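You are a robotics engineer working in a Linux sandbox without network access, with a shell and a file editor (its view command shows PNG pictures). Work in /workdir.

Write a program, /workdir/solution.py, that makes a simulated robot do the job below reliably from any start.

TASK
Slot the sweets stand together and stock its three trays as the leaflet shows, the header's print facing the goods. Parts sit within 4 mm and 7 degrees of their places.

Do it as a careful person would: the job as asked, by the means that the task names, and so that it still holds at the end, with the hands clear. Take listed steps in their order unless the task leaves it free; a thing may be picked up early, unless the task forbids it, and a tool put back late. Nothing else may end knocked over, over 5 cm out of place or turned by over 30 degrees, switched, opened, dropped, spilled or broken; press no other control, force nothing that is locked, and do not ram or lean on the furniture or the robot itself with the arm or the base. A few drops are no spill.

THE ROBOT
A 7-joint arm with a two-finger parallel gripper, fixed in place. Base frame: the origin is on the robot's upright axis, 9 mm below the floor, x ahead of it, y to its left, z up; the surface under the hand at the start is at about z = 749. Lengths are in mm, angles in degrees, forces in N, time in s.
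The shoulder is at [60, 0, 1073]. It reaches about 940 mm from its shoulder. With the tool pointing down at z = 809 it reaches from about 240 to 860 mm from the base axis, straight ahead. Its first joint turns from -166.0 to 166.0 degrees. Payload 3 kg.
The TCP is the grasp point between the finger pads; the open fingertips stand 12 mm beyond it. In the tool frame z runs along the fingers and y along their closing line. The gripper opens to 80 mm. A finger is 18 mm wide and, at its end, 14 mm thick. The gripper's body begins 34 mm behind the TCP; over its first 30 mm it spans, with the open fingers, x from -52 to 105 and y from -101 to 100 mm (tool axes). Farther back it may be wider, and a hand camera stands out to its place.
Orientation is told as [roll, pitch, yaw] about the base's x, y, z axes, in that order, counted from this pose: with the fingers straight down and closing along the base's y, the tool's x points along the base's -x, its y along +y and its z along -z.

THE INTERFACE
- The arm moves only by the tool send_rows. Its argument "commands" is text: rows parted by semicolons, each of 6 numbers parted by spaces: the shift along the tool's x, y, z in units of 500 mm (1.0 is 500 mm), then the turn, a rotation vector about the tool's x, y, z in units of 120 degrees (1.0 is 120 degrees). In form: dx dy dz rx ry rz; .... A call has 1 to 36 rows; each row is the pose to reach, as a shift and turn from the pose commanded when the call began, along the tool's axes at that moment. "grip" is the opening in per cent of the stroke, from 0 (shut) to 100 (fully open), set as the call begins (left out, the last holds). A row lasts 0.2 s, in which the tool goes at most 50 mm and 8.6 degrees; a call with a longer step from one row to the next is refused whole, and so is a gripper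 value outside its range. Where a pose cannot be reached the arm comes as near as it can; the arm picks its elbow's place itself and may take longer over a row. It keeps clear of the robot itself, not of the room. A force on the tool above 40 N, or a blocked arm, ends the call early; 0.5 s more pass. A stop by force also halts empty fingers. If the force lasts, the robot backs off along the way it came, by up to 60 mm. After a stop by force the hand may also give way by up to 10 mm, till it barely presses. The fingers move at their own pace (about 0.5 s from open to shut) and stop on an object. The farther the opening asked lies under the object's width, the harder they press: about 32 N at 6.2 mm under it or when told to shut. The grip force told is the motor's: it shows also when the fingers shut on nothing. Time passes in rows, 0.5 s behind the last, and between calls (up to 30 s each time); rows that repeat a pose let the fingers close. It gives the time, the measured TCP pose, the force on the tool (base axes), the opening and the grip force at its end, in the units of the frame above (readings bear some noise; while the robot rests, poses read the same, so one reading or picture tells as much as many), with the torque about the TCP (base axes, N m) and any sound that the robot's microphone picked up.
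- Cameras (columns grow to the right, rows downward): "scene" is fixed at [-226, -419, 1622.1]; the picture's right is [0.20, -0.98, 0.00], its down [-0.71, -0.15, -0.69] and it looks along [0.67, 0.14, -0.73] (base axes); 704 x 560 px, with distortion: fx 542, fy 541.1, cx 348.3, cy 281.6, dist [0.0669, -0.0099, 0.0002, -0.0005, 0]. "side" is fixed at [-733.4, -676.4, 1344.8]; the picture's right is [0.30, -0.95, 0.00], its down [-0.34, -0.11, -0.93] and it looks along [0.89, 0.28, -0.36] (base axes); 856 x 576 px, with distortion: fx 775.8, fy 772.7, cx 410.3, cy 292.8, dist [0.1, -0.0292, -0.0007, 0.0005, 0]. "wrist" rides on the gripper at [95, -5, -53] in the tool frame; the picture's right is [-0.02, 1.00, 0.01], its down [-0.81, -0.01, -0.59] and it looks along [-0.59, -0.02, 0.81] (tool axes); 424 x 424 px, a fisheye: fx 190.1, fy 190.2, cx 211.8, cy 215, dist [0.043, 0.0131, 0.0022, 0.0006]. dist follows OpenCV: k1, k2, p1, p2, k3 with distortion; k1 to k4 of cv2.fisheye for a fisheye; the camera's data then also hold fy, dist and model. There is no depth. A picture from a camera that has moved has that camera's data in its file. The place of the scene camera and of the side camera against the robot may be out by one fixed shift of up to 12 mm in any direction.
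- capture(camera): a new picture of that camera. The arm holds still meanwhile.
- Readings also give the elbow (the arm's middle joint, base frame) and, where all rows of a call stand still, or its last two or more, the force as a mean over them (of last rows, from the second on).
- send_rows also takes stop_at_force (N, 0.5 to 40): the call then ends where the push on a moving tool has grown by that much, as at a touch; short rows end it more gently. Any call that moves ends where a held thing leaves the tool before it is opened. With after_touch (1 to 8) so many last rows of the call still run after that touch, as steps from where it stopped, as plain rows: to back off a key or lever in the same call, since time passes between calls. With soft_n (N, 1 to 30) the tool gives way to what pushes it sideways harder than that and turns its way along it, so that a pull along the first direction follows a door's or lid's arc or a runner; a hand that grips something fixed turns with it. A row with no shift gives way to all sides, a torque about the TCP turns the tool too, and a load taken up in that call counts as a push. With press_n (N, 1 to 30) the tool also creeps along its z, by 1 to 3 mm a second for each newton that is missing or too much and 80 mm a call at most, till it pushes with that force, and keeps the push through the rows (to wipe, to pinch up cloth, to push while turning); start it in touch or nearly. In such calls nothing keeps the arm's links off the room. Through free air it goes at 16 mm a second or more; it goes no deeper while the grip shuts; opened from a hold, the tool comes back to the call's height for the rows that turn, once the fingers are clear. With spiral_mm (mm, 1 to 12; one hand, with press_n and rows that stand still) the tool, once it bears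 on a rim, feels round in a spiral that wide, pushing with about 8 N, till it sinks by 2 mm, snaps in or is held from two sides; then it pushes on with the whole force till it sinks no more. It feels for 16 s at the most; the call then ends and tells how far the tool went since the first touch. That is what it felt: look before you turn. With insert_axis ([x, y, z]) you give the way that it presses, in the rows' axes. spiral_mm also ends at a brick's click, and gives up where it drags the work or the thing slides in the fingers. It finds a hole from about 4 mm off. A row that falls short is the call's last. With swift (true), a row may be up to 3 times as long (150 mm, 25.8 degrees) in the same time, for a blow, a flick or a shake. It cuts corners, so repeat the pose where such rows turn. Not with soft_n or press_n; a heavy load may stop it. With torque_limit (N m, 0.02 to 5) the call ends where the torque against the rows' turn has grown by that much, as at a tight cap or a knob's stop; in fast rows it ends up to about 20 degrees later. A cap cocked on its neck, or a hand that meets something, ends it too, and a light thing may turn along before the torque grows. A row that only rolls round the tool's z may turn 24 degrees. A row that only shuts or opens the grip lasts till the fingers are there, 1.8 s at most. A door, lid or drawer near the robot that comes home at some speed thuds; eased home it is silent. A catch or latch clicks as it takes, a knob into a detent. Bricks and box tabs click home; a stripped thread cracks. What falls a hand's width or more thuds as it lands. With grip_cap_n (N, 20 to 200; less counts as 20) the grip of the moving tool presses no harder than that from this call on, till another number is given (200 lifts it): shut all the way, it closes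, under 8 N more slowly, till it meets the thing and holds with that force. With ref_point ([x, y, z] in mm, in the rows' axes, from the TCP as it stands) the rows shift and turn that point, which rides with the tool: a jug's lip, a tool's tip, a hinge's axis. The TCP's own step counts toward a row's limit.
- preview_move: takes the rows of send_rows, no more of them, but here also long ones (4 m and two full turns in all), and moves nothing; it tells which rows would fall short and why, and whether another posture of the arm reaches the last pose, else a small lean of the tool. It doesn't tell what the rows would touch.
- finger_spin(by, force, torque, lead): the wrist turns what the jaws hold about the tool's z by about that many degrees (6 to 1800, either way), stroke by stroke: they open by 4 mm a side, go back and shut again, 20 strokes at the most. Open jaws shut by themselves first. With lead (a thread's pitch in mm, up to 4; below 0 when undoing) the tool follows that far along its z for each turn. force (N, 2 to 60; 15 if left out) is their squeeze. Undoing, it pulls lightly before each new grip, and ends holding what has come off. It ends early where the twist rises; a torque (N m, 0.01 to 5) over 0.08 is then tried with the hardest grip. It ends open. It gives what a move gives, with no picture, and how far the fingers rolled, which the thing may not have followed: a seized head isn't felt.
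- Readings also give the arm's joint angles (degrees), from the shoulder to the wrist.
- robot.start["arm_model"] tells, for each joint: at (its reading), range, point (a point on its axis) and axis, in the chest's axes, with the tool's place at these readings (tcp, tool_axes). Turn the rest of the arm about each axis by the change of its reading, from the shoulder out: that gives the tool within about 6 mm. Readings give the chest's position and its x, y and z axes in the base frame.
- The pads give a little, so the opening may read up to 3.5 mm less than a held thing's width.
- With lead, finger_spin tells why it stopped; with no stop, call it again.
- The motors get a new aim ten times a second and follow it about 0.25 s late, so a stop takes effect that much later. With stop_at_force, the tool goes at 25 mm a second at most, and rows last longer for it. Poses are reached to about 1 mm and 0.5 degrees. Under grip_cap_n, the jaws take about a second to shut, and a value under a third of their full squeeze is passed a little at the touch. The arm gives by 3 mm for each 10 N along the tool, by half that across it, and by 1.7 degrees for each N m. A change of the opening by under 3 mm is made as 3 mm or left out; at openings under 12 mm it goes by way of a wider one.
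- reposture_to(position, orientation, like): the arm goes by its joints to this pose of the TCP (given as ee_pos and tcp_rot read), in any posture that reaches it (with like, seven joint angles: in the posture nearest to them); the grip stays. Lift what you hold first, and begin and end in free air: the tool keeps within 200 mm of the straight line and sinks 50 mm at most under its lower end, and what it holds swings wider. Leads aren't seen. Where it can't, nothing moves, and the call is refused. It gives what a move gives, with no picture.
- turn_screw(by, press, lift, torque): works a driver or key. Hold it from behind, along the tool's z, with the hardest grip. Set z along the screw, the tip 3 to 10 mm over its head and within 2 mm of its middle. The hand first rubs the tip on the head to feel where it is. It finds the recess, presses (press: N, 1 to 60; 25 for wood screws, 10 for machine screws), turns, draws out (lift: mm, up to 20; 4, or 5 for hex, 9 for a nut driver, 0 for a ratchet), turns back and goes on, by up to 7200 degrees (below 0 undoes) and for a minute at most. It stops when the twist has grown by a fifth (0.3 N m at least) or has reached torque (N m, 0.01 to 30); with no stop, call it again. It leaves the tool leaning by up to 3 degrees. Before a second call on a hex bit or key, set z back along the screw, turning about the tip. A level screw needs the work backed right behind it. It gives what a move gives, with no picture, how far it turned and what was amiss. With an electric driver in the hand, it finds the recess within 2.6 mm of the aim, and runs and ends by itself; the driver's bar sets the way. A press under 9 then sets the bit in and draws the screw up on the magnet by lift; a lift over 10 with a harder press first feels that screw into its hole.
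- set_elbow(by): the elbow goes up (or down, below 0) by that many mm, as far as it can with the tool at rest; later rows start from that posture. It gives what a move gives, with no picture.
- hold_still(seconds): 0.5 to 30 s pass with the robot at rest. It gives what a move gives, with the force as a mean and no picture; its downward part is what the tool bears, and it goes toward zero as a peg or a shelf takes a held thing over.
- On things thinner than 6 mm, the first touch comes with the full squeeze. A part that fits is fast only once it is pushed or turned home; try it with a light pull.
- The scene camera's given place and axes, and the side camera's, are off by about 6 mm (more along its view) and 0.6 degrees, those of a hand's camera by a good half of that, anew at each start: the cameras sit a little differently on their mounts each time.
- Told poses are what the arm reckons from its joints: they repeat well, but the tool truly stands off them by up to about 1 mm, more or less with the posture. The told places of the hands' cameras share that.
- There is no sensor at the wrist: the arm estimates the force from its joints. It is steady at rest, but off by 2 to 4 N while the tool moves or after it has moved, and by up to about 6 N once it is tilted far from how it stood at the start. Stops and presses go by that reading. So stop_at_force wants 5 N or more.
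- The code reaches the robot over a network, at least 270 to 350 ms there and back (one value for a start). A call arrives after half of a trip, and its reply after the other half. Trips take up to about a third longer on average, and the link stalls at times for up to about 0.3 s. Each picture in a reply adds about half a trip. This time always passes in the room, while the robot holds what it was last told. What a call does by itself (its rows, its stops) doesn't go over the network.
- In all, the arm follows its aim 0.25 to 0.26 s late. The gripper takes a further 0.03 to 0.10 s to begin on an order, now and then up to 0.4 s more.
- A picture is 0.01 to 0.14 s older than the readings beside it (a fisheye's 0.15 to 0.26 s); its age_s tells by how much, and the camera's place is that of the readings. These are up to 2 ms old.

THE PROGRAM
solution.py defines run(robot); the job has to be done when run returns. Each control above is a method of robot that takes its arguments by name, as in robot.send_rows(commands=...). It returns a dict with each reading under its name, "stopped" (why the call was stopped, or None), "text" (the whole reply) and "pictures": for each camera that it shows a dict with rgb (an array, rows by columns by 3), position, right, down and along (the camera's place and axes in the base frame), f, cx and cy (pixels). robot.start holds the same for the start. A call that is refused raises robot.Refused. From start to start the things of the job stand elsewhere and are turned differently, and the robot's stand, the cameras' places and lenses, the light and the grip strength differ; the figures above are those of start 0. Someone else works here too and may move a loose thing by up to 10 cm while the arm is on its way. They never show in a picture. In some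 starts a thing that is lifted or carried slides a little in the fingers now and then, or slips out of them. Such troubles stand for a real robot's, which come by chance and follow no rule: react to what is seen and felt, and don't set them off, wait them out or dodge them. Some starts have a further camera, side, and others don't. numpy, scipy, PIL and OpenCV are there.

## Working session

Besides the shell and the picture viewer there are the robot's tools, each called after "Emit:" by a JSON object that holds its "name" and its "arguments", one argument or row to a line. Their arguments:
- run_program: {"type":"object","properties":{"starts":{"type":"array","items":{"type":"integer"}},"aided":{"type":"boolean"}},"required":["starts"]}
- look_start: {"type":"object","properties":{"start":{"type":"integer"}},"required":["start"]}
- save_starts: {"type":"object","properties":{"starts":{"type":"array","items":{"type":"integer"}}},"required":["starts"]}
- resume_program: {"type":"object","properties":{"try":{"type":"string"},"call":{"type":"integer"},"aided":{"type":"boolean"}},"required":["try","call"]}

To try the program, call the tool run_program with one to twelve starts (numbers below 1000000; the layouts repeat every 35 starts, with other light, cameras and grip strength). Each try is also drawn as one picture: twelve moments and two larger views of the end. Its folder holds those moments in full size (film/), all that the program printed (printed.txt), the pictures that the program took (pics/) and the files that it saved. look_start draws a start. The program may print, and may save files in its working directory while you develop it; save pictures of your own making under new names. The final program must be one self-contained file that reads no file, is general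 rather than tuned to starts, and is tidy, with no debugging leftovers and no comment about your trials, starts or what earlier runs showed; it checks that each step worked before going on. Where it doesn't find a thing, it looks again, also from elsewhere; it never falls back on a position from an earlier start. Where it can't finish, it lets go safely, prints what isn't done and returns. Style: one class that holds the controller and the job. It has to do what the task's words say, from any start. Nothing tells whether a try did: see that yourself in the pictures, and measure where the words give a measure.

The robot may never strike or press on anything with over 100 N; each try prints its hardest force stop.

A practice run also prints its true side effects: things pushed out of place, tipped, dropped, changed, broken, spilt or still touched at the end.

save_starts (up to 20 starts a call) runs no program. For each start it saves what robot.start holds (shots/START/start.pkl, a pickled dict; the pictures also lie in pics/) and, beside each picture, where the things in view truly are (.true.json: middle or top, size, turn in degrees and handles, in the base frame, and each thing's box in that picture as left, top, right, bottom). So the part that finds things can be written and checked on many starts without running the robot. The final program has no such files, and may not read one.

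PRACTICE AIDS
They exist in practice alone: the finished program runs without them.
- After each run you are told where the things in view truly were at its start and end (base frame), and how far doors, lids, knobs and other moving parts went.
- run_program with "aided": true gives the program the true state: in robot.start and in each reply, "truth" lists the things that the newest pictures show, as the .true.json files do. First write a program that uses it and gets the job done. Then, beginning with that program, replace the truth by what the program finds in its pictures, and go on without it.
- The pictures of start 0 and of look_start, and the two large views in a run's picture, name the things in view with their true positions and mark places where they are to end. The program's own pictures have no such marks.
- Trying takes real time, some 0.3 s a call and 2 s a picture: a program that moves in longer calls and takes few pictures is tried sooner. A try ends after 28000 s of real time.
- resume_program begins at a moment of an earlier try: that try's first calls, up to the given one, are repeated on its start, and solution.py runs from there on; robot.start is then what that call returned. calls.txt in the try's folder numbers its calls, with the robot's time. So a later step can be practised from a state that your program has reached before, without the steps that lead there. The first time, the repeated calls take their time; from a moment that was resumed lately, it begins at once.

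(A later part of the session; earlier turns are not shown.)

```bash
cd /workdir && cat src/e_find.py
```

```text
    # --------------------------------------------------------------------------------- finding

    def sweep(self, radius=500, twist=0):
        """Pictures of the whole table, which lies round the middle of the scene camera's view."""
        bearing = heading(self.middle - self.shoulder)
        side = 1 if self.stance(self.tool)[1] < bearing else -1
        height = self.table + 370 - self.shoulder[2]
        return [self.look_from(self.posed([radius, bearing + side * aside, height, 0, 0, twist]))
                for aside in (-55, -33, -11, 11, 33, 55)]

    def survey(self):
        """Finds every thing of the job, with more pictures from elsewhere for those that are missed."""
        self.set_fingers(STROKE)
        views = self.sweep()
        self.parts = []
        sweeps = [(620, 60), (420, -60)]
        for what, find in [("base", self.find_base), ("leaflet", self.find_leaflet),
                           ("base's front", self.measure_base), ("rack", self.find_rack),
                           ("trays and goods", self.find_loose), ("order of the goods", self.read_leaflet)]:
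            while not find(views):
                if not sweeps:
                    raise Setback(f"cannot make out the {what}")
                views += self.sweep(*sweeps.pop(0))
        self.area = Delaunay([part.pose[:2, 3] for part in self.parts])
        self.list_steps()

    def find_base(self, views):
        found, = self.search(views, self.middle, 480, [self.outline(BASE, COLOURS["base"])], cell=6)
        self.base = new_part("base", found[0][1])
        self.base.seat = np.eye(4)
        return self.fit([[self.base]], views, (20, 20, 0, 0, 0, 5), WIDE, rig=RIG)[0] > 0.5

    def find_leaflet(self, views):
        """Finds the sheet by its lower edge. Its size is its own, and is kept in its pose."""
        scale, tries = self.scale, []
        for size in SHEET_SIZES / scale:
            width = SHEET_WIDTH * size
            ends = np.vstack([patch(10, side * (width / 2 + 25), 12, 14, 0) for side in (1, -1)])
            wanted = Record(points=np.linspace(-Y, Y, 200) * width / 2, ways=np.tile(Y, (200, 1)),
                            yaws=np.arange(0, 360, 2.5), patches=[
                                (patch(10, 0, 12, width - 30, 0), COLOURS["paper"]),
                                (patch(-14, 0, 12, width, 0), COLOURS["table"]), (ends, COLOURS["table"])])
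            for _, pose in self.search(views, self.base.pose[:3, 3], 850, [wanted], cell=5, count=6)[0]:
                self.scale = scale * size
                sheet = new_part("leaflet", pose @ turn(-SHEET_SLOPE * Y))
                quality, = self.fit([[sheet]], views, (15, 15, 15, 2, 4, 2), WIDE, rig=(0,) * 6 + (0.04, 0))
                sheet.pose[:3, :3] *= self.scale / scale
                self.scale = scale
                tries.append((quality, sheet))
        quality, self.leaflet = max(tries, key=lambda one: one[0])
        print("   sheet", round(quality, 2))
        if quality > 0.65:
            self.parts.append(self.leaflet)
        return quality > 0.65

    def measure_base(self, views):
        """Looks at the base from all sides, which calibrates the camera and shows the front's red strip."""
        views += [self.look_from(self.vantage(self.base.pose[:3, 3], *how)) for how in [
            (300, 180), (300, 90), (340, 0, 25), (340, 0, 0, -25), (340, 0, -25), (300, -90)]]
        quality, = self.fit([[self.base]], views, (20, 20, 0, 0, 0, 5), WIDE, rig=RIG)
        strip = np.linspace([-100.5, -100, 9], [-100.5, 100, 9], 20)
        front, back = [self.shows(views, self.base, carried(turn(a * Z), strip), "print") for a in (0, 180)]
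        if back > front:
            self.base.pose = self.base.pose @ turn(180 * Z)
        if quality > 0.6:
            self.parts.append(self.base)
        return quality > 0.6

    def colours(self, views, part, points):
        """The tints of those points of a part that the pictures show."""
        points = carried(self.sized(part.pose), points)
        return np.vstack([tint(sample(view.rgb, self.pixels(view, points[None]))[0])[
            self.in_sight(view, points, [part] + self.parts)] for view in views])

    def shows(self, views, part, points, colour):
        """How much the points of a part look like a colour, from 0 to 1."""
        alike = likeness(self.colours(views, part, points), COLOURS[colour])
        return alike.sum() / (len(alike) + 1)

    def nearest(self, views, pose, count=6):
        """The pictures that show a place best."""
        place = pose[None, :3, 3]
        return sorted(views, key=lambda view: (not self.in_sight(view, place, [])[0],
                                               norm(self.eye(view)[:3, 3] - place)))[:count]

    def find_rack(self, views):
        """Finds the header by its top edge and tries the ways in which the boards can stand beside it."""
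        wanted = self.outline(HEADER, COLOURS["wood"], RACK_FLOOR)
        wanted.patches = [(patch(0, 0, 2, 260, 85), COLOURS["wood"])]
        tries = []
        for _, pose in self.search(views, self.base.pose[:3, 3], 650, [wanted], count=6)[0]:
            near = self.nearest(views, pose)
            for side, way in itertools.product((0, 180), repeat=2):
                rack = pose @ turn(side * Z) @ self.offset(-RACK_PITCH)
                slots = [rack @ self.offset(x * RACK_PITCH, 0, RACK_FLOOR) for x in (1, 0, -1)]
                group = [new_part("rack", rack), new_part("header", slots[0])]
                group += [new_part("side board", slot @ turn((90 + way) * Z)) for slot in slots[1:]]
                tries.append((self.fit([group], near, (10, 15, 0, 0, 0, 3), (8, 5, 3, 2))[0], group, near))
        _, group, near = max(tries, key=lambda one: one[0])
        qualities = self.fit([[part] for part in group], near, (3, 3, 0, 0, 0, 0.5), (4, 3, 2, 2))
        if qualities.min() < 0.3:
            return False
        self.parts += group
        self.rack, header, self.rack_place = *group[:2], group[0].pose
        if self.print_side(views, header) < 0:
            header.pose = header.pose @ turn(180 * Z)
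        return True

    def print_side(self, views, header):
        """Above 0 if the print is on the header's front as it is posed, below 0 if on its back."""
        face = carried(shift(-2.3, 0, 60) @ turn(90 * Y), patch(0, 0, 50, 220, 0))
        front, back = [self.shows(views, header, points, "print") - self.shows(views, header, points, "wood")
                       for points in (face, face * [-1, 1, 1])]
        print("   print", round(front, 2), round(back, 2))
        return front - back

    def missing(self, names):
        return Counter(names) - Counter(part.name for part in self.parts)

    def find_loose(self, views, centre=None, radius=700):
        """Finds the trays and goods that are not known: upright, then lying on the table, as a board
        may too, then lying on the stand. Tells whether all are known now."""
        table, stand = (self.middle if centre is None else centre, radius), (self.base.pose[:3, 3], 180)
        missing, known = self.missing(LOOSE + BOARDS), len(self.parts)
        for region, levels, least in [(table, [], 0.8), (table, [0], 0.62), (stand, [20, 50, 80, 110], 0.7)]:
            ways = [(name, np.eye(4), SHAPES[name], 0) for name in +missing if name in LOOSE]
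            ways += [(name, pose, body, level) for name in +missing if name not in TRAYS
                     for pose, body in falls(SHAPES[name]) for level in levels]
            wanted = [self.outline(body, COLOURS[name], level - SHAPES[name].round * pose[2, 3])
                      for name, pose, body, level in ways]
            tries = []
            for (name, pose, _, level), found in zip(ways, self.search(views, *region, wanted)):
                for score, spot in found:
                    if score > 0.1:
                        part = new_part(name, spot @ self.scaled(shift(z=level) @ pose))
                        tries.append((score, self.settle(part, self.nearest(views, spot)), part))
            for score, quality, part in sorted(tries, key=lambda one: -one[0] * one[1] ** 2):
                if quality > least and missing[part.name] and not any(self.clash(part, other) for other in self.parts):
                    missing[part.name] -= 1
                    self.parts.append(part)
        for part in self.parts[known:]:
            if part.name in GOODS and not upright(part.pose):
                self.find_top(part)
        return not +missing

    def fit_askew(self, part, views):
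        """Fits a part as if it had not gone all the way into its place. Gives the best quality and pose."""
        how, home, fits = HANDLING[part.shape], part.pose, []
        rim = how.gates[-1].rim
        for lift, angles in [(rim / 2, how.askew), (rim / 2, -how.askew), (rim, 0 * X)]:
            part.pose = home @ motion([0, 0, lift, *angles])
            fits.append((self.refit([part], views, (2,) * 6), part.pose))
        part.pose = home
        return max(fits, key=lambda one: one[0])

    def find_slotted(self, views):
        """Looks in all slots for the boards and the header that are not known."""
        for name in self.missing(SLOTTED).elements():
            poses = [self.rack.pose @ self.offset(x * RACK_PITCH, 0, RACK_FLOOR) @ turn((a + 90 * (name != "header")) * Z)
                     for x in (1, 0, -1) for a in (0, 180)]
            tries = []
            for pose in poses + [self.base.pose @ seat for other, seat in self.open_frame() if other == name]:
                part, near = new_part(name, pose), self.nearest(views, pose, 3)
                for spread, bonus, part.pose in [(HANDLING[part.shape].rest, 0.1, pose),
                                                 ((2,) * 6, 0, self.fit_askew(part, near)[1])]:
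                    self.refit([part], near, spread)
                    quality, = self.fit([[part]], near, spread)
                    if quality > 0.7 and not any(self.clash(part, other, -8) for other in self.parts if other.name in SLOTTED):
                        tries.append((quality + bonus, new_part(name, part.pose)))
            print("   slotted", [round(one[0], 2) for one in tries])
            if tries:
                _, part = max(tries, key=lambda one: one[0])
                if part.shape is HEADER and self.print_side(views, part) < 0:
                    part.pose = part.pose @ turn(180 * Z)
                self.parts.append(part)

    def settle(self, part, views):
        """Fits a thing that the search has turned up. What has fallen over may lean on something."""
        quality, = self.fit([[part]], views, (8, 8, 0, 0, 0, 8), (3, 2, 2))
        if not upright(part.pose):
            flat = quality, part.pose
            leaning = self.fit([[part]], views, (8,) * 6)[0] - 0.1, part.pose
            quality, part.pose = max(flat, leaning, key=lambda one: one[0])
        return quality

    def find_top(self, part):
        """Looks at lying goods from both sides to tell by their print which end is their top."""
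        depth, width, height = part.shape.size
        middle = carried(self.sized(part.pose), height / 2 * Z)
        views = [self.look_from(self.vantage(middle, 220, *how)) for how in [(0, 0, 20), (80, 20), (-80, -20)]]
        self.fit([[part]], views, (2,) * 6, NEAR)
        band = np.linspace([depth / 2 + 0.3, -width / 4, 0], [depth / 2 + 0.3, width / 4, 0], 9) * [1, not part.shape.round, 1]
        band = np.vstack([carried(turn(a * Z), band) for a in HANDLING[part.shape].twins])
        marked, plain = [norm(self.colours(views, part, band + share * height * Z) - tint(COLOURS[part.name]), axis=1)
                         for share in (MARKS[part.name], 1 - MARKS[part.name])]
        print("   top", marked.mean().round(2), plain.mean().round(2), len(marked))
        if len(marked) and len(plain) and marked.mean() < plain.mean():
            part.pose = part.pose @ self.offset(z=height) @ turn(180 * X)

    def clash(self, part, other, depth=2):
        """Whether two parts would be in the same place."""
        points = carried(inv(self.sized(other.pose)) @ self.sized(part.pose),
                         np.vstack([skin(part.shape.boxes, 12), part.shape.boxes.mean(1)]))
        return depth_in(other.shape.boxes, points).max() > depth

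    def read_leaflet(self, views):
        """Reads off the leaflet's view from above which goods go into which pocket."""
        panel = carried(self.sized(self.leaflet.pose), PANEL)
        view = self.look_from(self.vantage(panel, 230, inward=-15))
        self.fit([[self.leaflet]], [view], (6, 6, 6, 1, 2, 1), WIDE)

        def printed(points):
            return sample(view.rgb, self.pixels(view, carried(self.sized(self.leaflet.pose), points)))

        paper = np.median(printed(PANEL + patch(0, 65, 60, 6, 0)[None])[0], axis=0)
        spot = patch(0, 0, 4, 8, 0)
        readings = []
        for slip in itertools.product(range(-9, 10), range(-9, 10), [0]):
            stock, worst = [], 0
            for tier in TIERS:
                spots = PANEL + slip + PANEL_SCALE * np.array([[[tier.x, y, 0]] for y in tier.pockets]) + spot
                seen = tint(printed(spots) * 255 / paper)
                unlike = norm(seen[:, None] - tint([[COLOURS[name]] for name in tier.stock]), axis=3).mean(2)
                pockets, goods = linear_sum_assignment(unlike)
                stock.append([tier.stock[k] for k in goods])
                worst += unlike[pockets, goods].mean() / len(TIERS)
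            readings.append((worst, stock))
        worst, self.stock = min(readings)
        return worst < 0.3

    def stand(self):
        return [part for part in self.parts if part.seat is not None]

    def group_of(self, part):
        """The part with all that moves with it; what stands on the table comes first."""
        racked = [self.rack] + [p for p in self.parts if p.name in SLOTTED and p.seat is None
                                and upright(p.pose) and norm((p.pose - self.rack.pose)[:3, 3]) < 45]
        return next((group for group in (self.stand(), racked) if part in group), [part])

    def showing(self, group, views, least):
        """The pictures that should show more than so many edge points of a group."""
        return [view for view in views if sum(len(self.edges(view, part, self.parts)[0]) for part in group) > least]

    def strays(self, views, place, radius):
        """Fits the things round a place anew, and gives the groups that the pictures show to have gone.
        A small error of height counts for much from close by, so a poor fit is tried again with that free."""
        gone = []
        for part in self.parts:
            group = self.group_of(part)
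            if part in (self.leaflet, self.held, *group[1:]) or norm(part.pose[:2, 3] - place[:2]) > radius:
                continue
            poses = [p.pose for p in group]
            near = self.nearest(self.showing(group, views, sum(len(p.shape.points) for p in group) / 4), part.pose)
            if near and self.refit(group, near, ON_TABLE) < 0.5:
                set_poses(group, poses)
                if self.fit([group], near, (1, 1, 3, 0, 0, 1), NEAR)[0] < 0.7:
                    gone.append(group)
                set_poses(group, poses)
        return gone

    def follow(self, group, views):
        """Finds the stand or the rack again after it has been moved."""
        back = inv(self.sized(group[0].pose))
        points = np.vstack([carried(back @ self.sized(p.pose), p.shape.points) for p in group])
        ways = np.vstack([p.shape.ways @ (inv(group[0].pose) @ p.pose)[:3, :3].T for p in group])
        level = (abs(ways[:, 2]) < 0.1) & (points[:, 2] > 10)
        points[:, 2] = (points[:, 2] / 3).round() * 3
        wanted = Record(points=points[level], ways=ways[level], patches=[],
                        yaws=heading(group[0].pose[:3, 0]) + np.arange(-60, 61, 2.5))
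        seats = [inv(group[0].pose) @ part.pose for part in group]
        tries = []
        for _, pose in self.search(views, group[0].pose[:3, 3], 300, [wanted], count=6)[0]:
            copy = [new_part(part.name, pose @ seat) for part, seat in zip(group, seats)]
            known, self.parts = self.parts, [part for part in self.parts if part not in group]
            quality, = self.fit([copy], views, ON_TABLE)
            tries.append((quality * bool(self.showing(copy, views, len(points) / 6)), copy))
            self.parts = known
        quality, copy = max(tries, key=lambda one: one[0])
        if quality > 0.5:
            set_poses(group, [part.pose for part in copy])
            if group[0] is self.rack:
                self.rack_place = self.rack.pose
        return quality > 0.5

    def take_stock(self, place):
        """Looks round a place, then farther afield, till every thing is known again."""
        place = np.array([*place[:2], self.table])
        views = [self.look_from(self.vantage(place, 320, twist)) for twist in (90, 0, -70)]
        for sweep in [None, (500, 0), (620, 60)]:
            views += self.sweep(*sweep) if sweep else []
            gone = self.strays(views, place, np.inf if sweep else 250)
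            self.parts = [part for part in self.parts if [part] not in gone or part in (self.base, self.rack)]
            followed = [self.follow(group, self.nearest(views, group[0].pose))
                        for group in gone if group[0] in self.parts]
            for part in self.group_of(self.rack):
                self.refit([part], self.nearest(views, part.pose), ON_TABLE if part is self.rack else HANDLING[part.shape].rest)
            self.find_slotted(views)
            self.find_loose(views, *(self.middle, 700) if sweep else (place, 300))
            if all(followed) and not self.missing(LOOSE + SLOTTED):
                return
```

```bash
cd /workdir && cat src/f_handle.py
```

```text
    # -------------------------------------------------------------------------------- planning

    def access(self, reliefs, pose, width, plays, drop=0.0):
        """The cheapest way to have the hand round a part at a tool pose: its cost, the fingers'
        opening and how far above the pose the hand has to stay."""
        strain = max(self.strain(pose), self.strain(shift(z=HOVER + 20) @ pose))
        strain += sum(15 * (norm(amount(inv(other) @ pose)) < 20) for other in self.thwarted)
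        ways = [(np.inf, 0, 0)]
        for play in plays if strain < np.inf else ():
            opening = np.clip(width + play, 12.5, STROKE)
            points = self.bulk(pose, opening)
            rise = max(0, self.overlap(reliefs[0], points))
            if rise <= drop:
                tight = sum(3 * (self.overlap(relief, points) - relief.margin > rise) for relief in reliefs[1:])
                ways.append((strain + tight + rise / 2 + 16 / play, opening, rise))
        return min(ways)

    def plan(self, part, goal, start=None):
        """The best way to hold a part both where it is and at a goal, or None."""
        how = HANDLING[part.shape]
        start = part.pose if start is None else start
        reliefs = [self.relief(margin, part) for margin in (1, 3, 7)]
        best = None
        for way in sorted(how.holds, key=lambda way: way.cost):
            bound = (best.cost if best else np.inf) - way.cost
            pose, width = self.offset(*way.place) @ way.pose, way.width * self.scale
            if bound < 3:
                break
            (taking, opening, _), first = min(
                (self.access(reliefs, start @ turn(a * Z) @ pose, width, (18, 12, 6)), a) for a in how.twins)
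            if taking >= bound:
                continue
            (putting, release, rise), last = min(
                (self.access(reliefs, goal @ turn(a * Z) @ pose, width, (10, 5), how.drop), a) for a in how.twins)
            if taking + putting < bound:
                best = Record(part=part, cost=way.cost + taking + putting, hold=turn(first * Z) @ pose, width=width,
                              twin=turn((last - first) * Z), opening=opening, release=release, rise=rise,
                              start=start, goal=goal, seat=None)
        return best

    def presses(self, reliefs, places):
        """The tool poses in which shut fingers can press on one of the places, the best first."""
        ways = [(way.cost + self.access(reliefs, shift(z=2) @ place @ way.pose, 0, [12])[0], place @ way.pose)
                for place in places for way in PRESSES]
        return [pose for cost, pose in sorted(ways, key=lambda one: one[0]) if cost < np.inf]

    # -------------------------------------------------------------------------------- handling

    def feel(self, goal):
        """Goes slowly to a pose unless the arm touches something; one stop by force may be noise."""
        arrived = self.slide(self.stepped(goal), step=5, stop_at_force=9)
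        if not arrived and "blocked" not in self.reading["text"]:
            arrived = self.slide(self.stepped(goal), step=5, stop_at_force=9)
        if not arrived:
            self.thwarted.append(goal)
        return arrived

    def pick(self, plan):
        part = plan.part
        self.set_fingers(plan.opening)
        grasp = part.pose @ plan.hold
        high = self.overlap(self.relief(TRAVEL_MARGIN, floor=GOODS_HEIGHT), self.bulk(grasp, plan.opening))
        for height in (high, HOVER) if high > HOVER + 25 else (max(high, HOVER),):
            above = self.posed(self.within_reach(self.stance(shift(z=height) @ part.pose @ plan.hold)))
            if height < high:
                self.slide(above)
            else:
                self.travel(above)
            view = self.look()
            if (self.strays([view], part.pose[:3, 3], 160)
                    or self.refit([part], [view], HANDLING[part.shape].rest) < 0.5
                    or norm((part.pose @ plan.hold - grasp)[:3, 3]) > 6):
                raise Setback(f"things have moved round the {part.name}")
        if not self.feel(part.pose @ plan.hold):
            raise Setback(f"something is in the way of the {part.name}")
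        self.set_fingers(0, grip_cap_n=HANDLING[part.shape].squeeze)
        print("   width", self.reading["width"], round(plan.width, 1), self.reading["finger_force"])
        if abs(self.reading["width"] - plan.width) > min(4, plan.width / 2):
            self.set_fingers(plan.opening)
            raise Setback(f"the fingers missed the {part.name}")
        slip = amount(inv(self.tool) @ part.pose @ plan.hold) * [1, 0, 1, 0, 1, 0]
        self.held, self.grip, self.task = part, motion(slip) @ inv(plan.hold), plan
        plan.start, part.pose, part.seat = part.pose, self.tool @ self.grip, None

    def sight_held(self, view):
        """Fits the held part: close to how it was gripped, unless it has plainly slid since."""
        part = self.held
        frame = shift(*self.tool[:3, 3]) @ turn((heading(self.tool[:3, 1]) - 90) * Z)
        gripped = part.pose = self.tool @ self.grip
        firm, = self.fit([[part]], [view], (0.3, 0.25, 0.5 if part.shape is BOARD else 0.05, 0.1, 0.2, 0.1), (3, 2, 2), frame)
        best, pose = firm + HANDLING[part.shape].doubt, part.pose
        for angle in (0, 2.5, -2.5, 5, -5, 8, -8):
            part.pose = about(frame, turn(angle * Y)) @ gripped
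            quality, = self.fit([[part]], [view], (0, 0.25, 4, 0.1, 4, 0.1), WIDE, frame)
            if quality > best:
                best, pose, self.grip = quality, part.pose, inv(self.tool) @ part.pose
        part.pose = pose

    def holds_tray(self):
        return self.held is not None and self.held.name in TRAYS

    def fit_stand(self, views):
        """Fits the stand. A held tray hides most of it, so it then counts as turned only if that is plain."""
        stand = self.stand()
        if not self.showing(stand, views, 60):
            return
        if self.holds_tray():
            firm, = self.fit([stand], views, (0.4, 0.4, 0.3, 0, 0, 0), NEAR)
            poses = [part.pose for part in stand]
            free, = self.fit([stand], views, (1, 1, 0.3, 0, 0, 0.5), NEAR)
            if free < firm + 0.06:
                set_poses(stand, poses)
            found = max(firm, free) > 0.55
        else:
            found = any(self.fit([stand], views, (3, 3, 0.3, 0, 0, 1), reaches)[0] > least
                        for reaches, least in ((NEAR, 0.75), (WIDE, 0.5)))
        if not found:
            raise Setback("the stand has moved")

    def sight(self, support):
        """Sees in one picture where the held part is and where it is to go."""
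        view = self.look()
        self.sight_held(view)
        self.fit_stand([view])
        if support.shape not in (BASE, BOARD):
            self.fit([[support]], [view], HANDLING[support.shape].play, (3, 2, 2))

    def release(self, opening):
        self.held = None
        self.set_fingers(opening)
        self.slide(shift(z=HOVER) @ self.tool, step=8)

    def support(self, model, place):
        """The part of the stand that bears a part at a place on the base."""
        return min((part for part in self.stand() if part.shape is BEARERS[model]),
                   key=lambda part: norm(part.seat[:3, 3] - place))

    def entries(self, plan, seat):
        """The held part's gates, with the parts that they lead into, and its tipped pose on the
        base. The end of a tray or of the header that is away from the camera goes first."""
        how = HANDLING[plan.part.shape]
        flip = turn(180 * Z * (plan.hold[1, 0] > 0.5))
        entries = []
        for gate in how.gates:
            point = carried(flip, gate.point) * self.scale
            place = carried(self.offset(z=gate.rim) @ seat @ plan.twin, point)
            support = self.support(plan.part.shape, place)
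            entries.append(Record(gate=gate, point=point, support=support, nudges=iter(gate.nudges),
                                  rim=carried(inv(support.seat), place)))
        return entries, seat @ plan.twin @ about(flip, turn(how.tip))

    def gap(self, entry):
        """The way from a gate's point on the held part to its rim."""
        return carried(entry.support.pose, entry.rim) - carried(self.held.pose, entry.point)

    def passed(self, entry):
        return self.gap(entry)[2] > entry.gate.depth / 2

    def enter(self, entry, tipped):
        """One try to pass a gate. The arm gives where the part meets the rim; it is then lifted again."""
        part, axes = self.held, self.base.pose[:2, :2]
        nudge = next(entry.nudges, None)
        if nudge is None:
            self.thwarted.append(self.base.pose @ self.task.seat @ self.task.twin @ self.task.hold)
            raise Setback(f"the {part.name} does not go in")
        point = carried(inv(self.tool) @ part.pose, entry.point)
        goal = self.tool if tipped is None else self.base.pose @ tipped @ inv(part.pose) @ self.tool
        target = carried(entry.support.pose, entry.rim) + [*axes @ nudge, 2.5]
        above = self.stepped(shift(*target - carried(goal, point)) @ goal, point, (axes / entry.gate.slack).T,
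                             0.01 if tipped is None else (0.5, 0.5, 0.3))
        stroke = entry.gate.depth + 2.5
        path = [about(self.base.pose, shift(*way)) @ above for way in [*entry.gate.sway, -stroke * Z]]
        arrived = self.slide(above, above, *path, step=2.1, stop_at_force=2 * entry.gate.depth)
        print("   gate", entry.gate.point[1:], nudge.round(1), self.passed(entry), (-self.gap(entry) @ self.base.pose[:3, :3]).round(1), "stop" if self.reading["stopped"] else self.reading["ft_force"][2])
        if not self.passed(entry):
            self.slide(shift(z=stroke + 1 if arrived else round(self.gap(entry)[2] + 4)) @ self.tool)

    def insert(self, plan):
        """Takes the held part to its seat, through one gate after the other, and lets go."""
        part, seat = plan.part, plan.seat
        entries, tipped = self.entries(plan, seat)
        rim = entries[0].gate.rim * self.scale + 2.1 * norm(HANDLING[part.shape].tip)

        def over(height):
            return shift(z=height) @ self.base.pose @ tipped @ inv(part.pose) @ self.tool

        ahead = about(self.base.pose, shift(0 if part.name in GOODS else -8))
        points = carried(self.sized(ahead @ self.base.pose @ tipped), skin(part.shape.boxes, 4))
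        high = max(rim + 8, self.overlap(self.relief(6, part), points)) + 12
        self.travel(ahead @ over(high))
        self.sight(entries[0].support)
        self.slide(self.stepped(over(high)))
        if not self.feel(over(rim + 4)):
            raise Setback(f"something is in the place of the {part.name}")
        while not all(map(self.passed, entries)):
            self.sight(entries[0].support)
            entry = next((entry for entry in entries if not self.passed(entry)), entries[-1])
            self.enter(entry, None if entry in entries[1:][-1:] else tipped)

        level = self.base.pose @ seat @ plan.twin
        level[:2, 3] = part.pose[:2, 3]
        height = plan.rise + 2 if plan.rise else -1.5 if part.name in GOODS else -3
        for force in (10, 22):
            goal = shift(z=height) @ level @ inv(part.pose) @ self.tool
            if len(entries) == 1:
                goal = shift(z=round((goal - self.tool)[2, 3])) @ self.tool
            if (self.slide(self.stepped(goal, (inv(self.tool) @ part.pose)[:3, 3]), step=2, stop_at_force=force)
                    or (part.pose - level)[2, 3] < plan.rise + 1):
                break
        print("   off", amount(about(inv(self.base.pose @ seat), part.pose @ inv(self.base.pose @ seat @ plan.twin))).round(1), self.reading["ft_force"])
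        if (part.pose - level)[2, 3] > max(height + 1.5, 3):
            self.sight_held(self.look())
            ends = carried(self.sized(part.pose), part.shape.size * [[0.5, 0.5, 0], [-0.5, -0.5, 0]])
            low, high = np.sort(ends[:, 2] - level[2, 3]) / (entries[-1].gate.rim * self.scale)
            print("   ends", (ends[:, 2] - level[2, 3]).round(1))
            if low > 0.5 if part.shape is BOARD else high > 0.75:
                raise Setback(f"the {part.name} has caught on the rim")
        self.release(plan.release)
        part.pose, part.seat = level @ inv(plan.twin), seat
        if part.shape is BOARD:
            self.press_home(part)
        if part.name in GOODS and self.open_steps():
            self.check_seats([part], [self.look()])
            if part.seat is seat:
                return
            part.pose, part.seat = self.base.pose @ seat, seat
        self.inspect()
        self.straighten()
        if part.seat is None:
            raise Setback(f"the {part.name} does not sit right")

    def press_home(self, board):
        """Presses with shut fingers on a board's front tab, which the tight slot holds back."""
        reliefs = [self.relief(margin) for margin in (1, 7, 14)]
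        for pose in self.presses(reliefs, [board.pose @ self.offset(-68, 0, 40)])[:1]:
            self.travel(shift(z=30) @ pose)
            self.set_fingers(0)
            self.slide(shift(z=-6) @ pose, step=3, stop_at_force=25)
            print("   press", self.stance(pose).round(), (self.tool - pose)[:3, 3].round(1), self.reading["ft_force"])
            self.slide(shift(z=30) @ pose, step=3)

    def check_seats(self, parts, views):
        """Fits parts of the stand in and over their seats; those that are not in them lose their seat."""
        self.fit_stand(views)
        bearers = [BEARERS[part.shape] for part in self.stand()[1:]]
        for part in parts:
            fits = [(self.fit([[part]], views, HANDLING[part.shape].play, NEAR)[0] + 0.1, part.pose)]
            if part.shape in bearers:
                continue
            fits.append(self.fit_askew(part, views))
            quality, part.pose = max(fits, key=lambda one: one[0])
            error = carried(inv(self.base.pose @ part.seat), part.pose[:3, 3])
            print("   sits", part.name, np.round([f[0] for f in fits], 2), error.round(1), (tilt(part.pose[:3, 2]) @ self.base.pose[:3, :3]).round(1)[:2])
            highest = abs(error[2]) + abs(part.pose[2, :2]) @ part.shape.size[:2] / 2
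            if quality < 0.55 or norm(error[:2]) > 7 or highest > 3.5 + 2.5 * (part.name in GOODS) or norm(tilt(part.pose[:3, 2])) > 5:
                part.seat = None
            else:
                part.pose = fits[0][1]

    def inspect(self):
        """Looks at the stand from above each of its sides and checks all that is in it."""
        views = []
        for y in SIDES:
            target = carried(self.sized(self.base.pose), [20, 0.8 * y, 90])
            twist = self.stance(shift(*target - self.base.pose[:3, 3]) @ self.base.pose @ FINGERS_DOWN)[5]
            views.append(self.look_from(self.vantage(target, 270, np.clip(twist, -90, 180))))
        self.fit_stand(views)
        self.fit([[self.base]], views, ON_TABLE, (3, 2, 2))
        self.check_seats(self.stand()[1:], views)
        for part in self.stand():
            if part.shape is HEADER and self.print_side(views, part) < -0.3:
                part.pose, part.seat = part.pose @ turn(180 * Z), None

    def straighten(self):
        """The boards have play in the base, so they may lean. Draws them upright: one by one while
        they are bare, and later by the header."""
        frame = self.stand()[1:]
        bare = all(part.shape is BOARD for part in frame)
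        for part in 2 * [part for part in frame if bare or part.shape is HEADER]:
            seat, plan = part.seat, self.plan(part, part.pose)
            if seat is None or plan is None:
                continue
            lean = ((inv(self.base.pose) @ part.pose - seat) @ plan.hold)[1, 3]
            if abs(lean) > 1.8:
                print("   leant", round(lean, 1))
                self.pick(plan)
                part.seat = seat
                self.slide(self.stepped(about(self.base.pose, shift(y=-lean)) @ self.tool), step=1, stop_at_force=15)
                self.release(plan.opening)
                part.pose = self.base.pose @ seat
                self.inspect()

    def set_down(self, plan):
        """Puts the held part on the table."""
        def over(height):
            return shift(z=plan.rise + height) @ plan.goal @ plan.twin @ inv(self.held.pose) @ self.tool

        self.travel(over(20))
        self.sight_held(self.look())
        self.slide(over(15), over(-3), step=2, stop_at_force=8)
        self.release(plan.release)
        plan.part.pose = plan.goal @ plan.twin

    def room(self, places, part):
        """How much room a part would have at places on the table. The hand needs more of it at the
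        leaflet, at the stand and in all that lies behind the stand."""
        def ground(parts):
            return np.vstack([carried(self.sized(p.pose), skin(p.shape.boxes, 15)) - self.shoulder for p in parts])[:, :2]

        places = places - self.shoulder[:2]
        tall = np.vstack([factor * ground([self.base, self.leaflet]) for factor in (1, 1.3, 1.6)])
        return np.minimum(cKDTree(ground(p for p in self.parts if p is not part)).query(places)[0],
                          cKDTree(tall).query(places)[0] - 80)

    def free_spots(self, part):
        """Upright poses on the table with room round them."""
        grid = self.shoulder[:2] + [radius * turn(bearing * Z)[:2, 0]
                                    for radius in range(380, 720, 20) for bearing in range(-120, 120, 2)]
        grid = grid[self.area.find_simplex(grid) >= 0]
        room = self.room(grid, part).clip(None, part.shape.size.max() / 2 + 90)
        order = np.argsort(norm(grid - part.pose[:2, 3], axis=1) / 30 - room)
        return [shift(*grid[k], self.table) @ turn(yaw * Z) for k in order[:12:4] for yaw in range(0, 180, 30)]

    def move_aside(self, part, goal=None):
        """Stands a part on a free spot, and on one from which it can be taken to its goal, if given.
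        What lies so that the hand cannot stand it up is first laid down another way round."""
        spots = self.free_spots(part) if self.plan(part, part.pose) else []
        stages = [(spot, goal) for spot in spots]
        if not upright(part.pose):
            fall = max((pose @ turn(a * Z) for pose, _ in falls(part.shape) for a in (0, 180)),
                       key=lambda pose: pose[2, :3] @ part.pose[2, :3])
            stages += [(spot @ turn(a * Z) @ self.scaled(fall), spot @ turn(heading(fall[:2, 1]) * Z - 90 * Z))
                       for spot in spots for a in (0, 180)]
        for spot, after in stages:
            if (after is None or self.plan(part, after, spot)) and (plan := self.plan(part, spot)):
                self.pick(plan)
                self.set_down(plan)
                return True
        return False

    def draw_out(self, part):
        """Draws fallen goods that the hand cannot get round toward the open, with its fingertips on them."""
        points = carried(self.sized(part.pose), skin(part.shape.boxes, 6))
        top = shift(*points.mean(0)[:2], points[:, 2].max()) @ turn(heading(part.pose[:3, 2]) * Z)
        reliefs = [self.relief(margin, part) for margin in (1, 3, 7)]
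        draws = []
        for pose, angle in itertools.product(self.presses(reliefs, [top @ shift(x) for x in (0, 18, -18)])[:24:3],
                                             range(0, 360, 20)):
            for length in range(10, 300, 10):
                way = shift(*length * (top @ turn(angle * Z))[:3, 0])
                if (self.overlap(reliefs[0], carried(way, points)) > 8 and length > 10
                        or self.access(reliefs[:1], way @ pose, 0, [12])[0] == np.inf
                        or self.area.find_simplex((way @ top)[:2, 3]) < 0):
                    break
                rolling = part.shape.round * abs(np.sin(np.radians(angle)))
                draws += [(length * (0.1 + rolling), pose, way)] * (length > 20)
        if draws:
            room = self.room(np.array([(way @ top)[:2, 3] for *_, way in draws]), part).clip(None, 60)
            _, pose, way = draws[np.argmax(room - [cost for cost, *_ in draws])]
            print("   out", self.stance(pose).round(), way[:2, 3].round(), room.max().round())
            self.set_fingers(0)
            self.travel(shift(z=20) @ pose)
            self.slide(shift(z=-2) @ pose, step=2, stop_at_force=12)
            self.slide(way @ shift(z=-1.5) @ pose, step=5, stop_at_force=20)
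            self.slide(shift(z=HOVER) @ self.tool, step=8)
            self.parts.remove(part)
            self.take_stock(self.tool[:3, 3])
        return bool(draws)

    def effort(self, group, change):
        """What it would cost to put up the stand if the rack were moved."""
        known, total = self.parts, 0
        moved = [new_part(part.name, change @ part.pose) for part in group]
        self.parts = [part for part in known if part not in group] + moved
        for name, seat in self.open_frame():
            plans = [] if name in LOOSE or total > HOPELESS else self.plans(name, seat)
            total += 0 if name in LOOSE else plans[0].cost if plans else HOPELESS
            self.parts.remove(plans[0].part if plans else self.spare(name)[0])
            self.parts.append(new_part(name, self.base.pose @ seat, seat))
        self.parts = known
        return total

    def draw_rack(self):
        """Draws the rack by one of its parts, if a part in it is hard to reach. It stays near its place."""
        group = self.group_of(self.rack)
        centre = shift(*self.rack_place[:3, 3])
        inward = heading(self.shoulder - centre[:3, 3])
        plans = [plan for part in group[1:] if (plan := self.plan(part, part.pose))]
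        bound, best = self.effort(group, np.eye(4)) - 22, None
        print("   effort", round(bound + 22))
        for (pull, aside), angle in itertools.product(
                [(0, 0), (20, 0), (38, 0), (38, 45), (38, -45)], (0, -11, 11, -22, 22)):
            change = (shift(*pull * turn((inward + aside) * Z)[:3, 0]) @ about(centre, turn(angle * Z))
                      @ self.rack_place @ inv(self.rack.pose))
            cost = pull / 8 + abs(angle) / 4
            if plans and cost + 20 < bound and not any(
                    self.clash(new_part(part.name, change @ part.pose), other, -8)
                    for part in group for other in self.parts if other not in group):
                cost += self.effort(group, change)
                if cost < bound:
                    bound, best = cost, change
        if best is not None:
            print("   draw", amount(inv(centre) @ best @ centre).round(), round(bound))
            plan = min(plans, key=lambda plan: plan.cost)
            self.pick(plan)
            poses = [best @ part.pose for part in group]
            self.feel(shift(z=2) @ best @ self.tool)
            self.release(plan.opening)
            set_poses(group, poses)
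            self.take_stock(self.rack.pose[:3, 3])
        return best is not None

    # --------------------------------------------------------------------------------- the job

    def list_steps(self):
        """The leaflet's steps; each has the names and seats of the parts that it adds."""
        self.steps = [[("side board", self.offset(0, y, SLOT_FLOOR)) for y in SIDES[::-1]]]
        self.steps += [[(tier.tray, self.offset(tier.x, 0, SLOT_FLOOR + tier.z))] for tier in TIERS]
        self.steps += [[("header", self.offset(POST, 0, SLOT_FLOOR + 130))]]
        self.steps += [[(name, self.offset(tier.x, y, SLOT_FLOOR + tier.z + POCKET_FLOOR))
                        for name, y in zip(stock, tier.pockets)] for tier, stock in zip(TIERS, self.stock)]

    def open_steps(self):
        steps = [[(name, seat) for name, seat in step if not any(part.seat is seat for part in self.parts)]
                 for step in self.steps]
        return [step for step in steps if step]

    def open_frame(self):
        """The open seats of the stand's own parts."""
        return [(name, seat) for step in self.open_steps() for name, seat in step if name not in GOODS]

    def spare(self, name):
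        return [part for part in self.parts if part.name == name and part.seat is None]

    def plans(self, name, seat):
        """The ways to fill a seat, the best first."""
        plans = [plan for part in self.spare(name) if (plan := self.plan(part, self.base.pose @ seat))]
        return sorted(plans, key=lambda plan: plan.cost)

    def clear_surroundings(self):
        """Moves those goods away that the hand could not get at once the stand is up."""
        coming = [new_part(name, self.base.pose @ seat) for name, seat in self.open_frame()]
        for part in [part for part in self.parts if coming and part.name in GOODS]:
            if part not in self.moved_aside and norm((part.pose - self.base.pose)[:2, 3]) < 400:
                known, self.parts = self.parts, [self.leaflet, *self.stand(), *coming]
                plan = self.plan(part, part.pose)
                self.parts = known
                if (plan is None or plan.cost > 26) and self.move_aside(part):
                    self.moved_aside.append(part)

    def add_part(self, step):
        """Puts in one of the parts of a step, or makes it possible to."""
        for name, seat in step:
            for plan in self.plans(name, seat)[:1]:
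                plan.seat = seat
                self.pick(plan)
                self.slide(shift(z=25) @ self.tool, step=6)
                self.insert(plan)
                return
        for name, seat in step:
            if any(self.move_aside(part, self.base.pose @ seat) for part in self.spare(name) if name in LOOSE):
                return
        if step[0][0] not in LOOSE and self.draw_rack():
            return
        wanted = [part for name, _ in step for part in self.spare(name)]
        beside = [(norm((part.pose - other.pose)[:2, 3]) - other.shape.size[1] / 2, part)
                  for other in wanted for name in set(LOOSE) for part in self.spare(name) if part not in wanted]
        if not (any(far < 130 and self.move_aside(part) for far, part in sorted(beside, key=lambda one: one[0]))
                or any(self.draw_out(part) for part in wanted if not upright(part.pose) and part.pose[2, 3] < self.table + 40)):
            raise Setback(f"cannot get hold of the {step[0][0]}")

    def recover(self):
        """Finds things again after a setback, and puts down what the hand still holds. A tray is
        put down first, as it is in the camera's way."""
        place, part = self.tool[:3, 3], self.held
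        self.slide(shift(z=25) @ self.tool, step=4)
        if self.holds_tray():
            self.put_back()
        self.take_stock(place)
        if self.held and self.task.seat is None:
            self.set_down(self.task)
        elif part and part.name in SLOTTED:
            self.insert(self.task)
        elif part:
            self.put_back()
            self.inspect()
            self.straighten()

    def put_back(self):
        """Puts what the hand holds back where it was. Trays and goods that did not stand on the
        table go to a free spot."""
        if self.held:
            plan = self.task
            plan.goal, plan.twin, plan.release, plan.rise = plan.start, np.eye(4), plan.opening, 0
            if self.held.name in LOOSE and plan.start[2, 3] > self.table + 3:
                reliefs = [self.relief(1, self.held)]
                plan.goal = min((spot @ turn(a * Z) for spot in self.free_spots(self.held) for a in (0, 180)),
                                key=lambda spot: self.access(reliefs, spot @ plan.hold, plan.width, [10]))
            self.set_down(plan)

    def advance(self):
        """Does the next piece of the job."""
        if not self.steps:
            self.survey()
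        for name in self.missing(SLOTTED):
            raise Setback(f"cannot find the {name}")
        if len(self.group_of(self.rack)) == 4:
            self.draw_rack()
        self.clear_surroundings()
        self.add_part(self.open_steps()[:self.passed_over + 1][-1])

    def build(self):
        """Goes on till all is in its place. When many tries in a row have brought nothing, it passes
        on to the next tray's goods, or gives up if the stand itself is not done."""
        most, tries, work = 0, 0, self.advance
        while (self.open_steps() or not self.steps) and tries < 10:
            try:
                work()
                work = self.advance
            except (Setback, self.robot.Refused) as setback:
                print(f"Setback: {setback}")
                work = self.recover if self.steps else self.advance
            most, tries = (len(self.stand()), 0) if len(self.stand()) > most else (most, tries + 1)
            if tries == 10 and len(self.open_steps()) > self.passed_over + 1 and not self.open_frame():
                self.passed_over, tries = self.passed_over + 1, 0

    def leave(self):
        """Empties the hand and takes it clear of the work."""
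        for work in (self.put_back, lambda: self.held and self.release(self.task.opening),
                     lambda: self.travel(self.rest_pose())):
            with contextlib.suppress(Setback, self.robot.Refused):
                work()

    def run(self):
        try:
            self.build()
        finally:
            self.leave()
            left = [name for step in self.open_steps() for name, _ in step] if self.steps else ["everything"]
            print("Not done: " + ", ".join(left) if left else "The stand is built and stocked.")


def run(robot):
    SweetsStand(robot).run()
```

```bash
cd /workdir && cat t25.py t25a.py stub_drop.py stub_drop2.py stub_full.py devrun.py ed.py rep.sh
```

```text
from off import *
from multiprocessing import Pool
def one(a):
    d,name,place,V,P=a
    if not any(d in k for k in CACHE): CACHE.clear()
    W=[at(d,n) for n in V];S=W[-1][0];W=[w[1] for w in W];t=time.time();T=[]
    if name in LOOSE:
        w=np.mean([sample(cv2.dilate(likeness(tint(v.rgb),COLOURS[name]),None,iterations=2),S.pixels(v,P[None]))[0] for v in W],0);n0=len(P);P=P[w>.3]
    for pose in S.lay_on(SHAPES[name],P):
        p=new_part(name,pose);piv=shift(*carried(S.sized(pose),p.shape.size*Z/2))
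        q,=S.fit([[p]],W,(8,)*6,(4,3,2,2),piv);n=sum(len(S.edges(v,p,S.parts+[p])[0]) for v in W)/len(p.shape.points)/6
        low=carried(S.sized(p.pose),p.shape.points)[:,2].min()-S.table
        T.append((q,n,low,any(S.clash(p,o,3) for o in S.parts),p))
    T.sort(key=lambda x:-x[0]);p=T[0][-1];c=carried(S.sized(p.pose),p.shape.size*Z/2)
    tr=[norm(np.array(x[0])-c) for x in true(d,V[2],name.split()[0])]
    print(d[9:],name,len(P),'err %.0f'%min(tr+[999]),'up %.2f'%p.pose[2,2],' | '.join('%.2f n%.1f z%.0f%s d%.0f'%(q,n,l,'X'*cl,norm(carried(S.sized(o.pose),o.shape.size*Z/2)-c)) for q,n,l,cl,o in T[:4]),'%.0fs'%(time.time()-t),flush=True)
    S.parts.append(p);v=W[2];c=S.pixels(v,place[None])[0].astype(int).clip(110,314)
    return overlay(S,v,parts=[p],f=1,crop=(*c-110,*c+110))
if __name__=='__main__':
    R=pickle.load(open('clouds.pkl','rb'))
    if sys.argv[1:]: R=[R[int(k)] for k in sys.argv[1:]]
    with Pool(2) as p: save(p.map(one,R,4),7)
from off import *
from multiprocessing import Pool
def one(d):
    out=[]
    for name,place,V in pickle.load(open(d,'rb')):
        W=[at(d[5:-10],n) for n in V];S=W[-1][0];t=time.time()
        out.append((d[5:-10],name,place,V,S.unknown_edges([w[1] for w in W],place)));print(name,len(out[-1][-1]),round(time.time()-t),end='; ',flush=True)
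    CACHE.clear();return out
if __name__=='__main__':
    with Pool(2) as p: R=sum(p.map(one,sorted(glob.glob('runs/03[56]_*/drops.pkl')),1),[])
    pickle.dump(R,open('clouds.pkl','wb'));ims=[]
    for d,name,place,V,P in R:
        im=np.zeros((220,220,3),np.uint8);c,r=((P-place)[:,:2]/2.5*[1,-1]+110).astype(int).T
        im[r,c]=cv2.applyColorMap((np.sqrt((P[:,2]-place[2])/250)*215+40).astype(np.uint8)[None],cv2.COLORMAP_JET)[0]
        cv2.putText(im,d[9:]+' '+name,(0,212),0,.5,(0,255,255),1);ims.append(im)
    save(ims,7)
"""lets a part go on its way, to practise picking it up again"""
import sys; sys.path.insert(0,'/workdir')
from devrun import *
NAME,MORE='side board',1
def run(robot):
    S=begin(robot)
    sys.stdout=open('out.txt','w',buffering=1)
    rng=np.random.default_rng(int(abs(robot.start['ee_pos'][1])*10));st=dict(n=None)
    ins,adv=Dev.insert,Dev.advance
    def insert(s,plan):
        if NAME in plan.part.name and st['n'] is None:
            st['n']=len(s.stand())+MORE
            over,_=s.route(shift(z=60)@s.base.pose@plan.seat@plan.twin@plan.hold)
            k=int(len(over)*rng.uniform(.3,.9));s.slide(*over[:k],step=45);print('LET GO',k,len(over),show(plan.part.pose))
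            s.held=None;s.set_fingers(plan.width+14);s.parts.remove(plan.part);raise Setback('let go')
        ins(s,plan)
    def advance(s):
        if st['n'] and (len(s.stand())>=st['n'] or s.missing(SLOTTED+LOOSE)): raise End
        adv(s)
    Dev.insert,Dev.advance=insert,advance
    try: S.build()
    except End: pass
    except Exception: print('FAILED',traceback.format_exc()[-900:])
    S.mark('END');print('missing',dict(S.missing(SLOTTED+LOOSE)))
"""lets several parts go on their way and takes a ring of pictures after each"""
import sys; sys.path.insert(0,'/workdir')
from devrun import *
def run(robot):
    S=begin(robot)
    sys.stdout=open('out.txt','w',buffering=1)
    rng=np.random.default_rng(int(abs(robot.start['ee_pos'][1])*10)+1);st=dict(drop=False);D=[]
    ins=Dev.insert
    def insert(s,plan):
        if not st['drop']: return ins(s,plan)
        over,_=s.route(shift(z=60)@s.base.pose@plan.seat@plan.twin@plan.hold)
        k=int(len(over)*rng.uniform(.2,.95));s.slide(*over[:k],step=45);print('LET GO',plan.part.name,k,len(over),show(plan.part.pose))
        s.held=None;s.set_fingers(plan.width+14);s.parts.remove(plan.part);place=np.r_[plan.part.pose[:2,3],s.table]
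        s.slide(shift(z=100)@s.tool);s.set_fingers(80)
        V=[s.look_from(s.vantage(place,400,t)).n for t in (180,125,70,15,-40,-95)];D.append((plan.part.name,place,V))
        pickle.dump(D,open('drops.pkl','wb'))
    Dev.insert=insert
    try:
        S.survey();S.clear_surroundings=lambda:None;del S.clear_surroundings;Dev.clear_surroundings=lambda s:None
        mode=int(open('/workdir/mode').read())
        if mode==0:
            st['drop']=True;S.advance();S.add_part(S.steps[1]);S.add_part(S.steps[3])
        else:
            while len(S.stand())<6: S.advance()
            st['drop']=True
            for k in (4,5,6,7): S.add_part(S.steps[k])
    except Exception: print('FAILED',traceback.format_exc()[-900:])
    S.mark('END')
import sys; sys.path.insert(0,'/workdir')
from devrun import *
def run(robot):
    S=begin(robot)
    sys.stdout=open('out.txt','w',buffering=1)
    try:
        S.run();S.mark('END')
    except Exception: print('FAILED',traceback.format_exc()[-900:])
"""dev harness: logs the calls, traces the fits, keeps checkpoints"""
import sys,pickle,time,traceback,copy,glob,os
sys.path.insert(0,'/workdir')
import numpy as np,cv2,sol
np.set_printoptions(suppress=True)
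from sol import *
import warnings;warnings.filterwarnings('ignore',message='Gimbal')
def show(T): return np.r_[T[:3,3],Rotation.from_matrix(T[:3,:3]).as_euler('xyz',degrees=True)].round(1).tolist()
def strip(r):
    r=dict(r)
    if r.get('pictures'): r['pictures']={k:{**v,'rgb':cv2.imencode('.png',np.asarray(v['rgb']))[1]} for k,v in r['pictures'].items()}
    return r
def dress(r):
    r=dict(r)
    if r.get('pictures'): r['pictures']={k:{**v,'rgb':cv2.imdecode(v['rgb'],1)} for k,v in r['pictures'].items()}
    return r
class Log:
    def __init__(s,r): s.r=r;s.start=r.start;s.Refused=r.Refused;s.f=open('log.pkl','wb');s.n=0;pickle.dump(('start',{},strip(r.start)),s.f)
    def __getattr__(s,m):
        def call(**k):
            o=getattr(s.r,m)(**k);s.n+=1;pickle.dump((m,k,strip(o)),s.f);s.f.flush()
            if m not in('capture','set_elbow') and (o['stopped'] and k.get('stop_at_force')!=10 or 'out of reach' in o['text'] or 'sound' in o['text'] or 'spiral_mm' in k):
                print('  !%d'%s.n,o['ft_force'],[l.replace('the force on the tool changed by as much as was asked','F').split('; the commanded')[0] for l in o['text'].split('\n') if l.split(':')[0] not in KNOWN])
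            return o
        return call
KNOWN={'t','ee_pos','tcp_rot','ft_force','ft_torque','width','finger_force','joint angles','elbow','chest position','chest axes',"joints allow a turn about the tool's z of"}
def read(f):
    L=[];f=open(f,'rb')
    try:
        while 1:L.append(pickle.load(f))
    except (EOFError,pickle.UnpicklingError): return L
class End(BaseException):pass
class Replay:
    class Refused(Exception):pass
    def __init__(s,d,n=0): s.L=read(d+'/log.pkl');s.start=dress(s.L[0][2]);s.n=n
    def __getattr__(s,m):
        def call(**k):
            s.n+=1
            if s.n>=len(s.L): raise End
            if m=='capture':
                while s.L[s.n][0]!=m: s.S.reading=s.L[s.n][2];s.n+=1
            elif s.L[s.n][0]=='capture': s.n-=1;return s.S.reading
            return dress(s.L[s.n][2])
        return call
ALL=dict(SHAPES,base=BASE,rack=RACK,leaflet=LEAFLET)
class P(pickle.Pickler):
    def persistent_id(s,o):
        for k,v in ALL.items():
            if o is v: return k
        for k,v in enumerate(TIERS):
            if o is v: return k
class U(pickle.Unpickler):
    def persistent_load(s,k): return TIERS[k] if isinstance(k,int) else ALL[k]
import io
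def freeze(o): b=io.BytesIO();P(b).dump(o);return b.getvalue()
def thaw(b): return U(io.BytesIO(b)).load()
class Dev(SweetsStand):
    quiet=True;store=None
    def state(s): return freeze({k:({a:b for a,b in v.items() if a!='pictures'} if k=='reading' else v) for k,v in s.__dict__.items() if k not in('robot','store')})
    def look(s,*a,**k):
        v=super().look(*a,**k);v.n=s.robot.n
        if s.store: pickle.dump(('look',v.n,s.state()),s.store);s.store.flush()
        return v
    def mark(s,name):
        print('== %s @%d t=%.0f cpu=%.0f'%(name,s.robot.n,s.reading['t'],time.process_time()))
        if s.store: pickle.dump(('mark',s.robot.n,s.state()),s.store);s.store.flush()
    def survey(s):
        super().survey();s.quiet=False;s.mark('surveyed')
    def add_part(s,step):
        s.mark(step[0][0]);super().add_part(step)
    def pick(s,p):
        T=p.part.pose@p.hold
        print('   plan',p.part.name,'cost %.1f open %d/%d rise %.1f'%(p.cost,p.opening-p.width,p.release-p.width,p.rise),show(p.hold@FINGERS_DOWN),s.stance(T).round().tolist());super().pick(p)
    def sight_held(s,v):
        g=s.grip;super().sight_held(v)
        if s.grip is not g: print('   SLID',v.n,amount(s.grip@inv(g)).round(1).tolist())
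    def move_aside(s,p,*a):
        o=super().move_aside(p,*a);print('ASIDE',p.name,o);return o
    def unwind(s): print('UNWIND',s.reading['joint angles']);super().unwind()
    def strays(s,*a):
        g=super().strays(*a)
        if g: print('GONE',[(x[0].name,x[0].pose[:2,3].round().tolist()) for x in g],s.robot.n)
        return g
    def find_loose(s,*a):
        n=len(s.parts);o=super().find_loose(*a)
        if s.area: print('FOUND',o,[(p.name,show(p.pose)) for p in s.parts[n:]])
        return o
    def fit(s,groups,views,*a,**k):
        old=[g[0].pose for g in groups];q=super().fit(groups,views,*a,**k)
        if not s.quiet and sys._getframe(1).f_code.co_name in('fit_stand','sight','pick') and (min(q)<.7 or norm((old[0]-groups[0][0].pose)[:3,3])>1.5):
            print('   fit',sys._getframe(1).f_code.co_name,[v.n for v in views][-3:],'; '.join('%s q%.2f %s'%(g[0].name,x,amount(inv(o)@g[0].pose).round(1).tolist()) for g,o,x in zip(groups,old,q)))
        return q
def blank(robot,st):
    S=Dev.__new__(Dev);S.__init__(Record(start=pickle.load(open('/workdir/shots/0/start.pkl','rb'))));S.__dict__.update(thaw(st));S.robot=robot
    if S.rack and S.rack_place is None: S.rack_place=S.rack.pose
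    return S
def at(d,n):
    """offline: the state just before picture n, and that picture"""
    d=glob.glob('/workdir/runs/'+d+'*')[0]
    if d not in CACHE: CACHE[d]=(read(d+'/states.pkl'),Replay(d))
    st,r=CACHE[d];k,n,b=[x for x in st if x[0]=='look' and x[1]>=n][0]
    r.n=n-1;S=blank(r,b);r.S=S;S.quiet=True;return S,S.look(**r.L[n][1])
CACHE={}
def begin(robot,resume=None):
    r=Log(robot)
    if resume:
        S=blank(r,[x for x in read('/workdir/runs/%s/states.pkl'%resume[0]) if x[0]=='mark' and x[1]==resume[1]][0][2])
        if 'ee_pos' in robot.start: S.reading=robot.start
    else: S=Dev(r)
    S.store=open('states.pkl','wb');return S
def edit(p,*pairs):
    """(old,new) or ((from,upto),new)"""
    p='/workdir/'+p;s=open(p).read()
    for a,b in pairs:
        if isinstance(a,tuple):
            i=s.index(a[0]);j=s.index(a[1],i) if a[1] else len(s);s=s[:i]+b+s[j:]
        else:
            assert a in s,(p,a);s=s.replace(a,b)
    open(p,'w').write(s)
# brief report of a batch
for d in runs/$1_start*; do echo "## $d steps $(grep -c '^== ' $d/out.txt) misses $(grep -c 'gate.*False' $d/out.txt) $(grep -E "= END|Not done|stocked" $d/out.txt)"
grep -E "Setback|GONE|FOUND .*\[.+\]|ends|leant|ASIDE|draw|Error|Refused|sound|reach$2" $d/out.txt | cut -c1-170 | uniq -c | head -${3:-14}; done
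```

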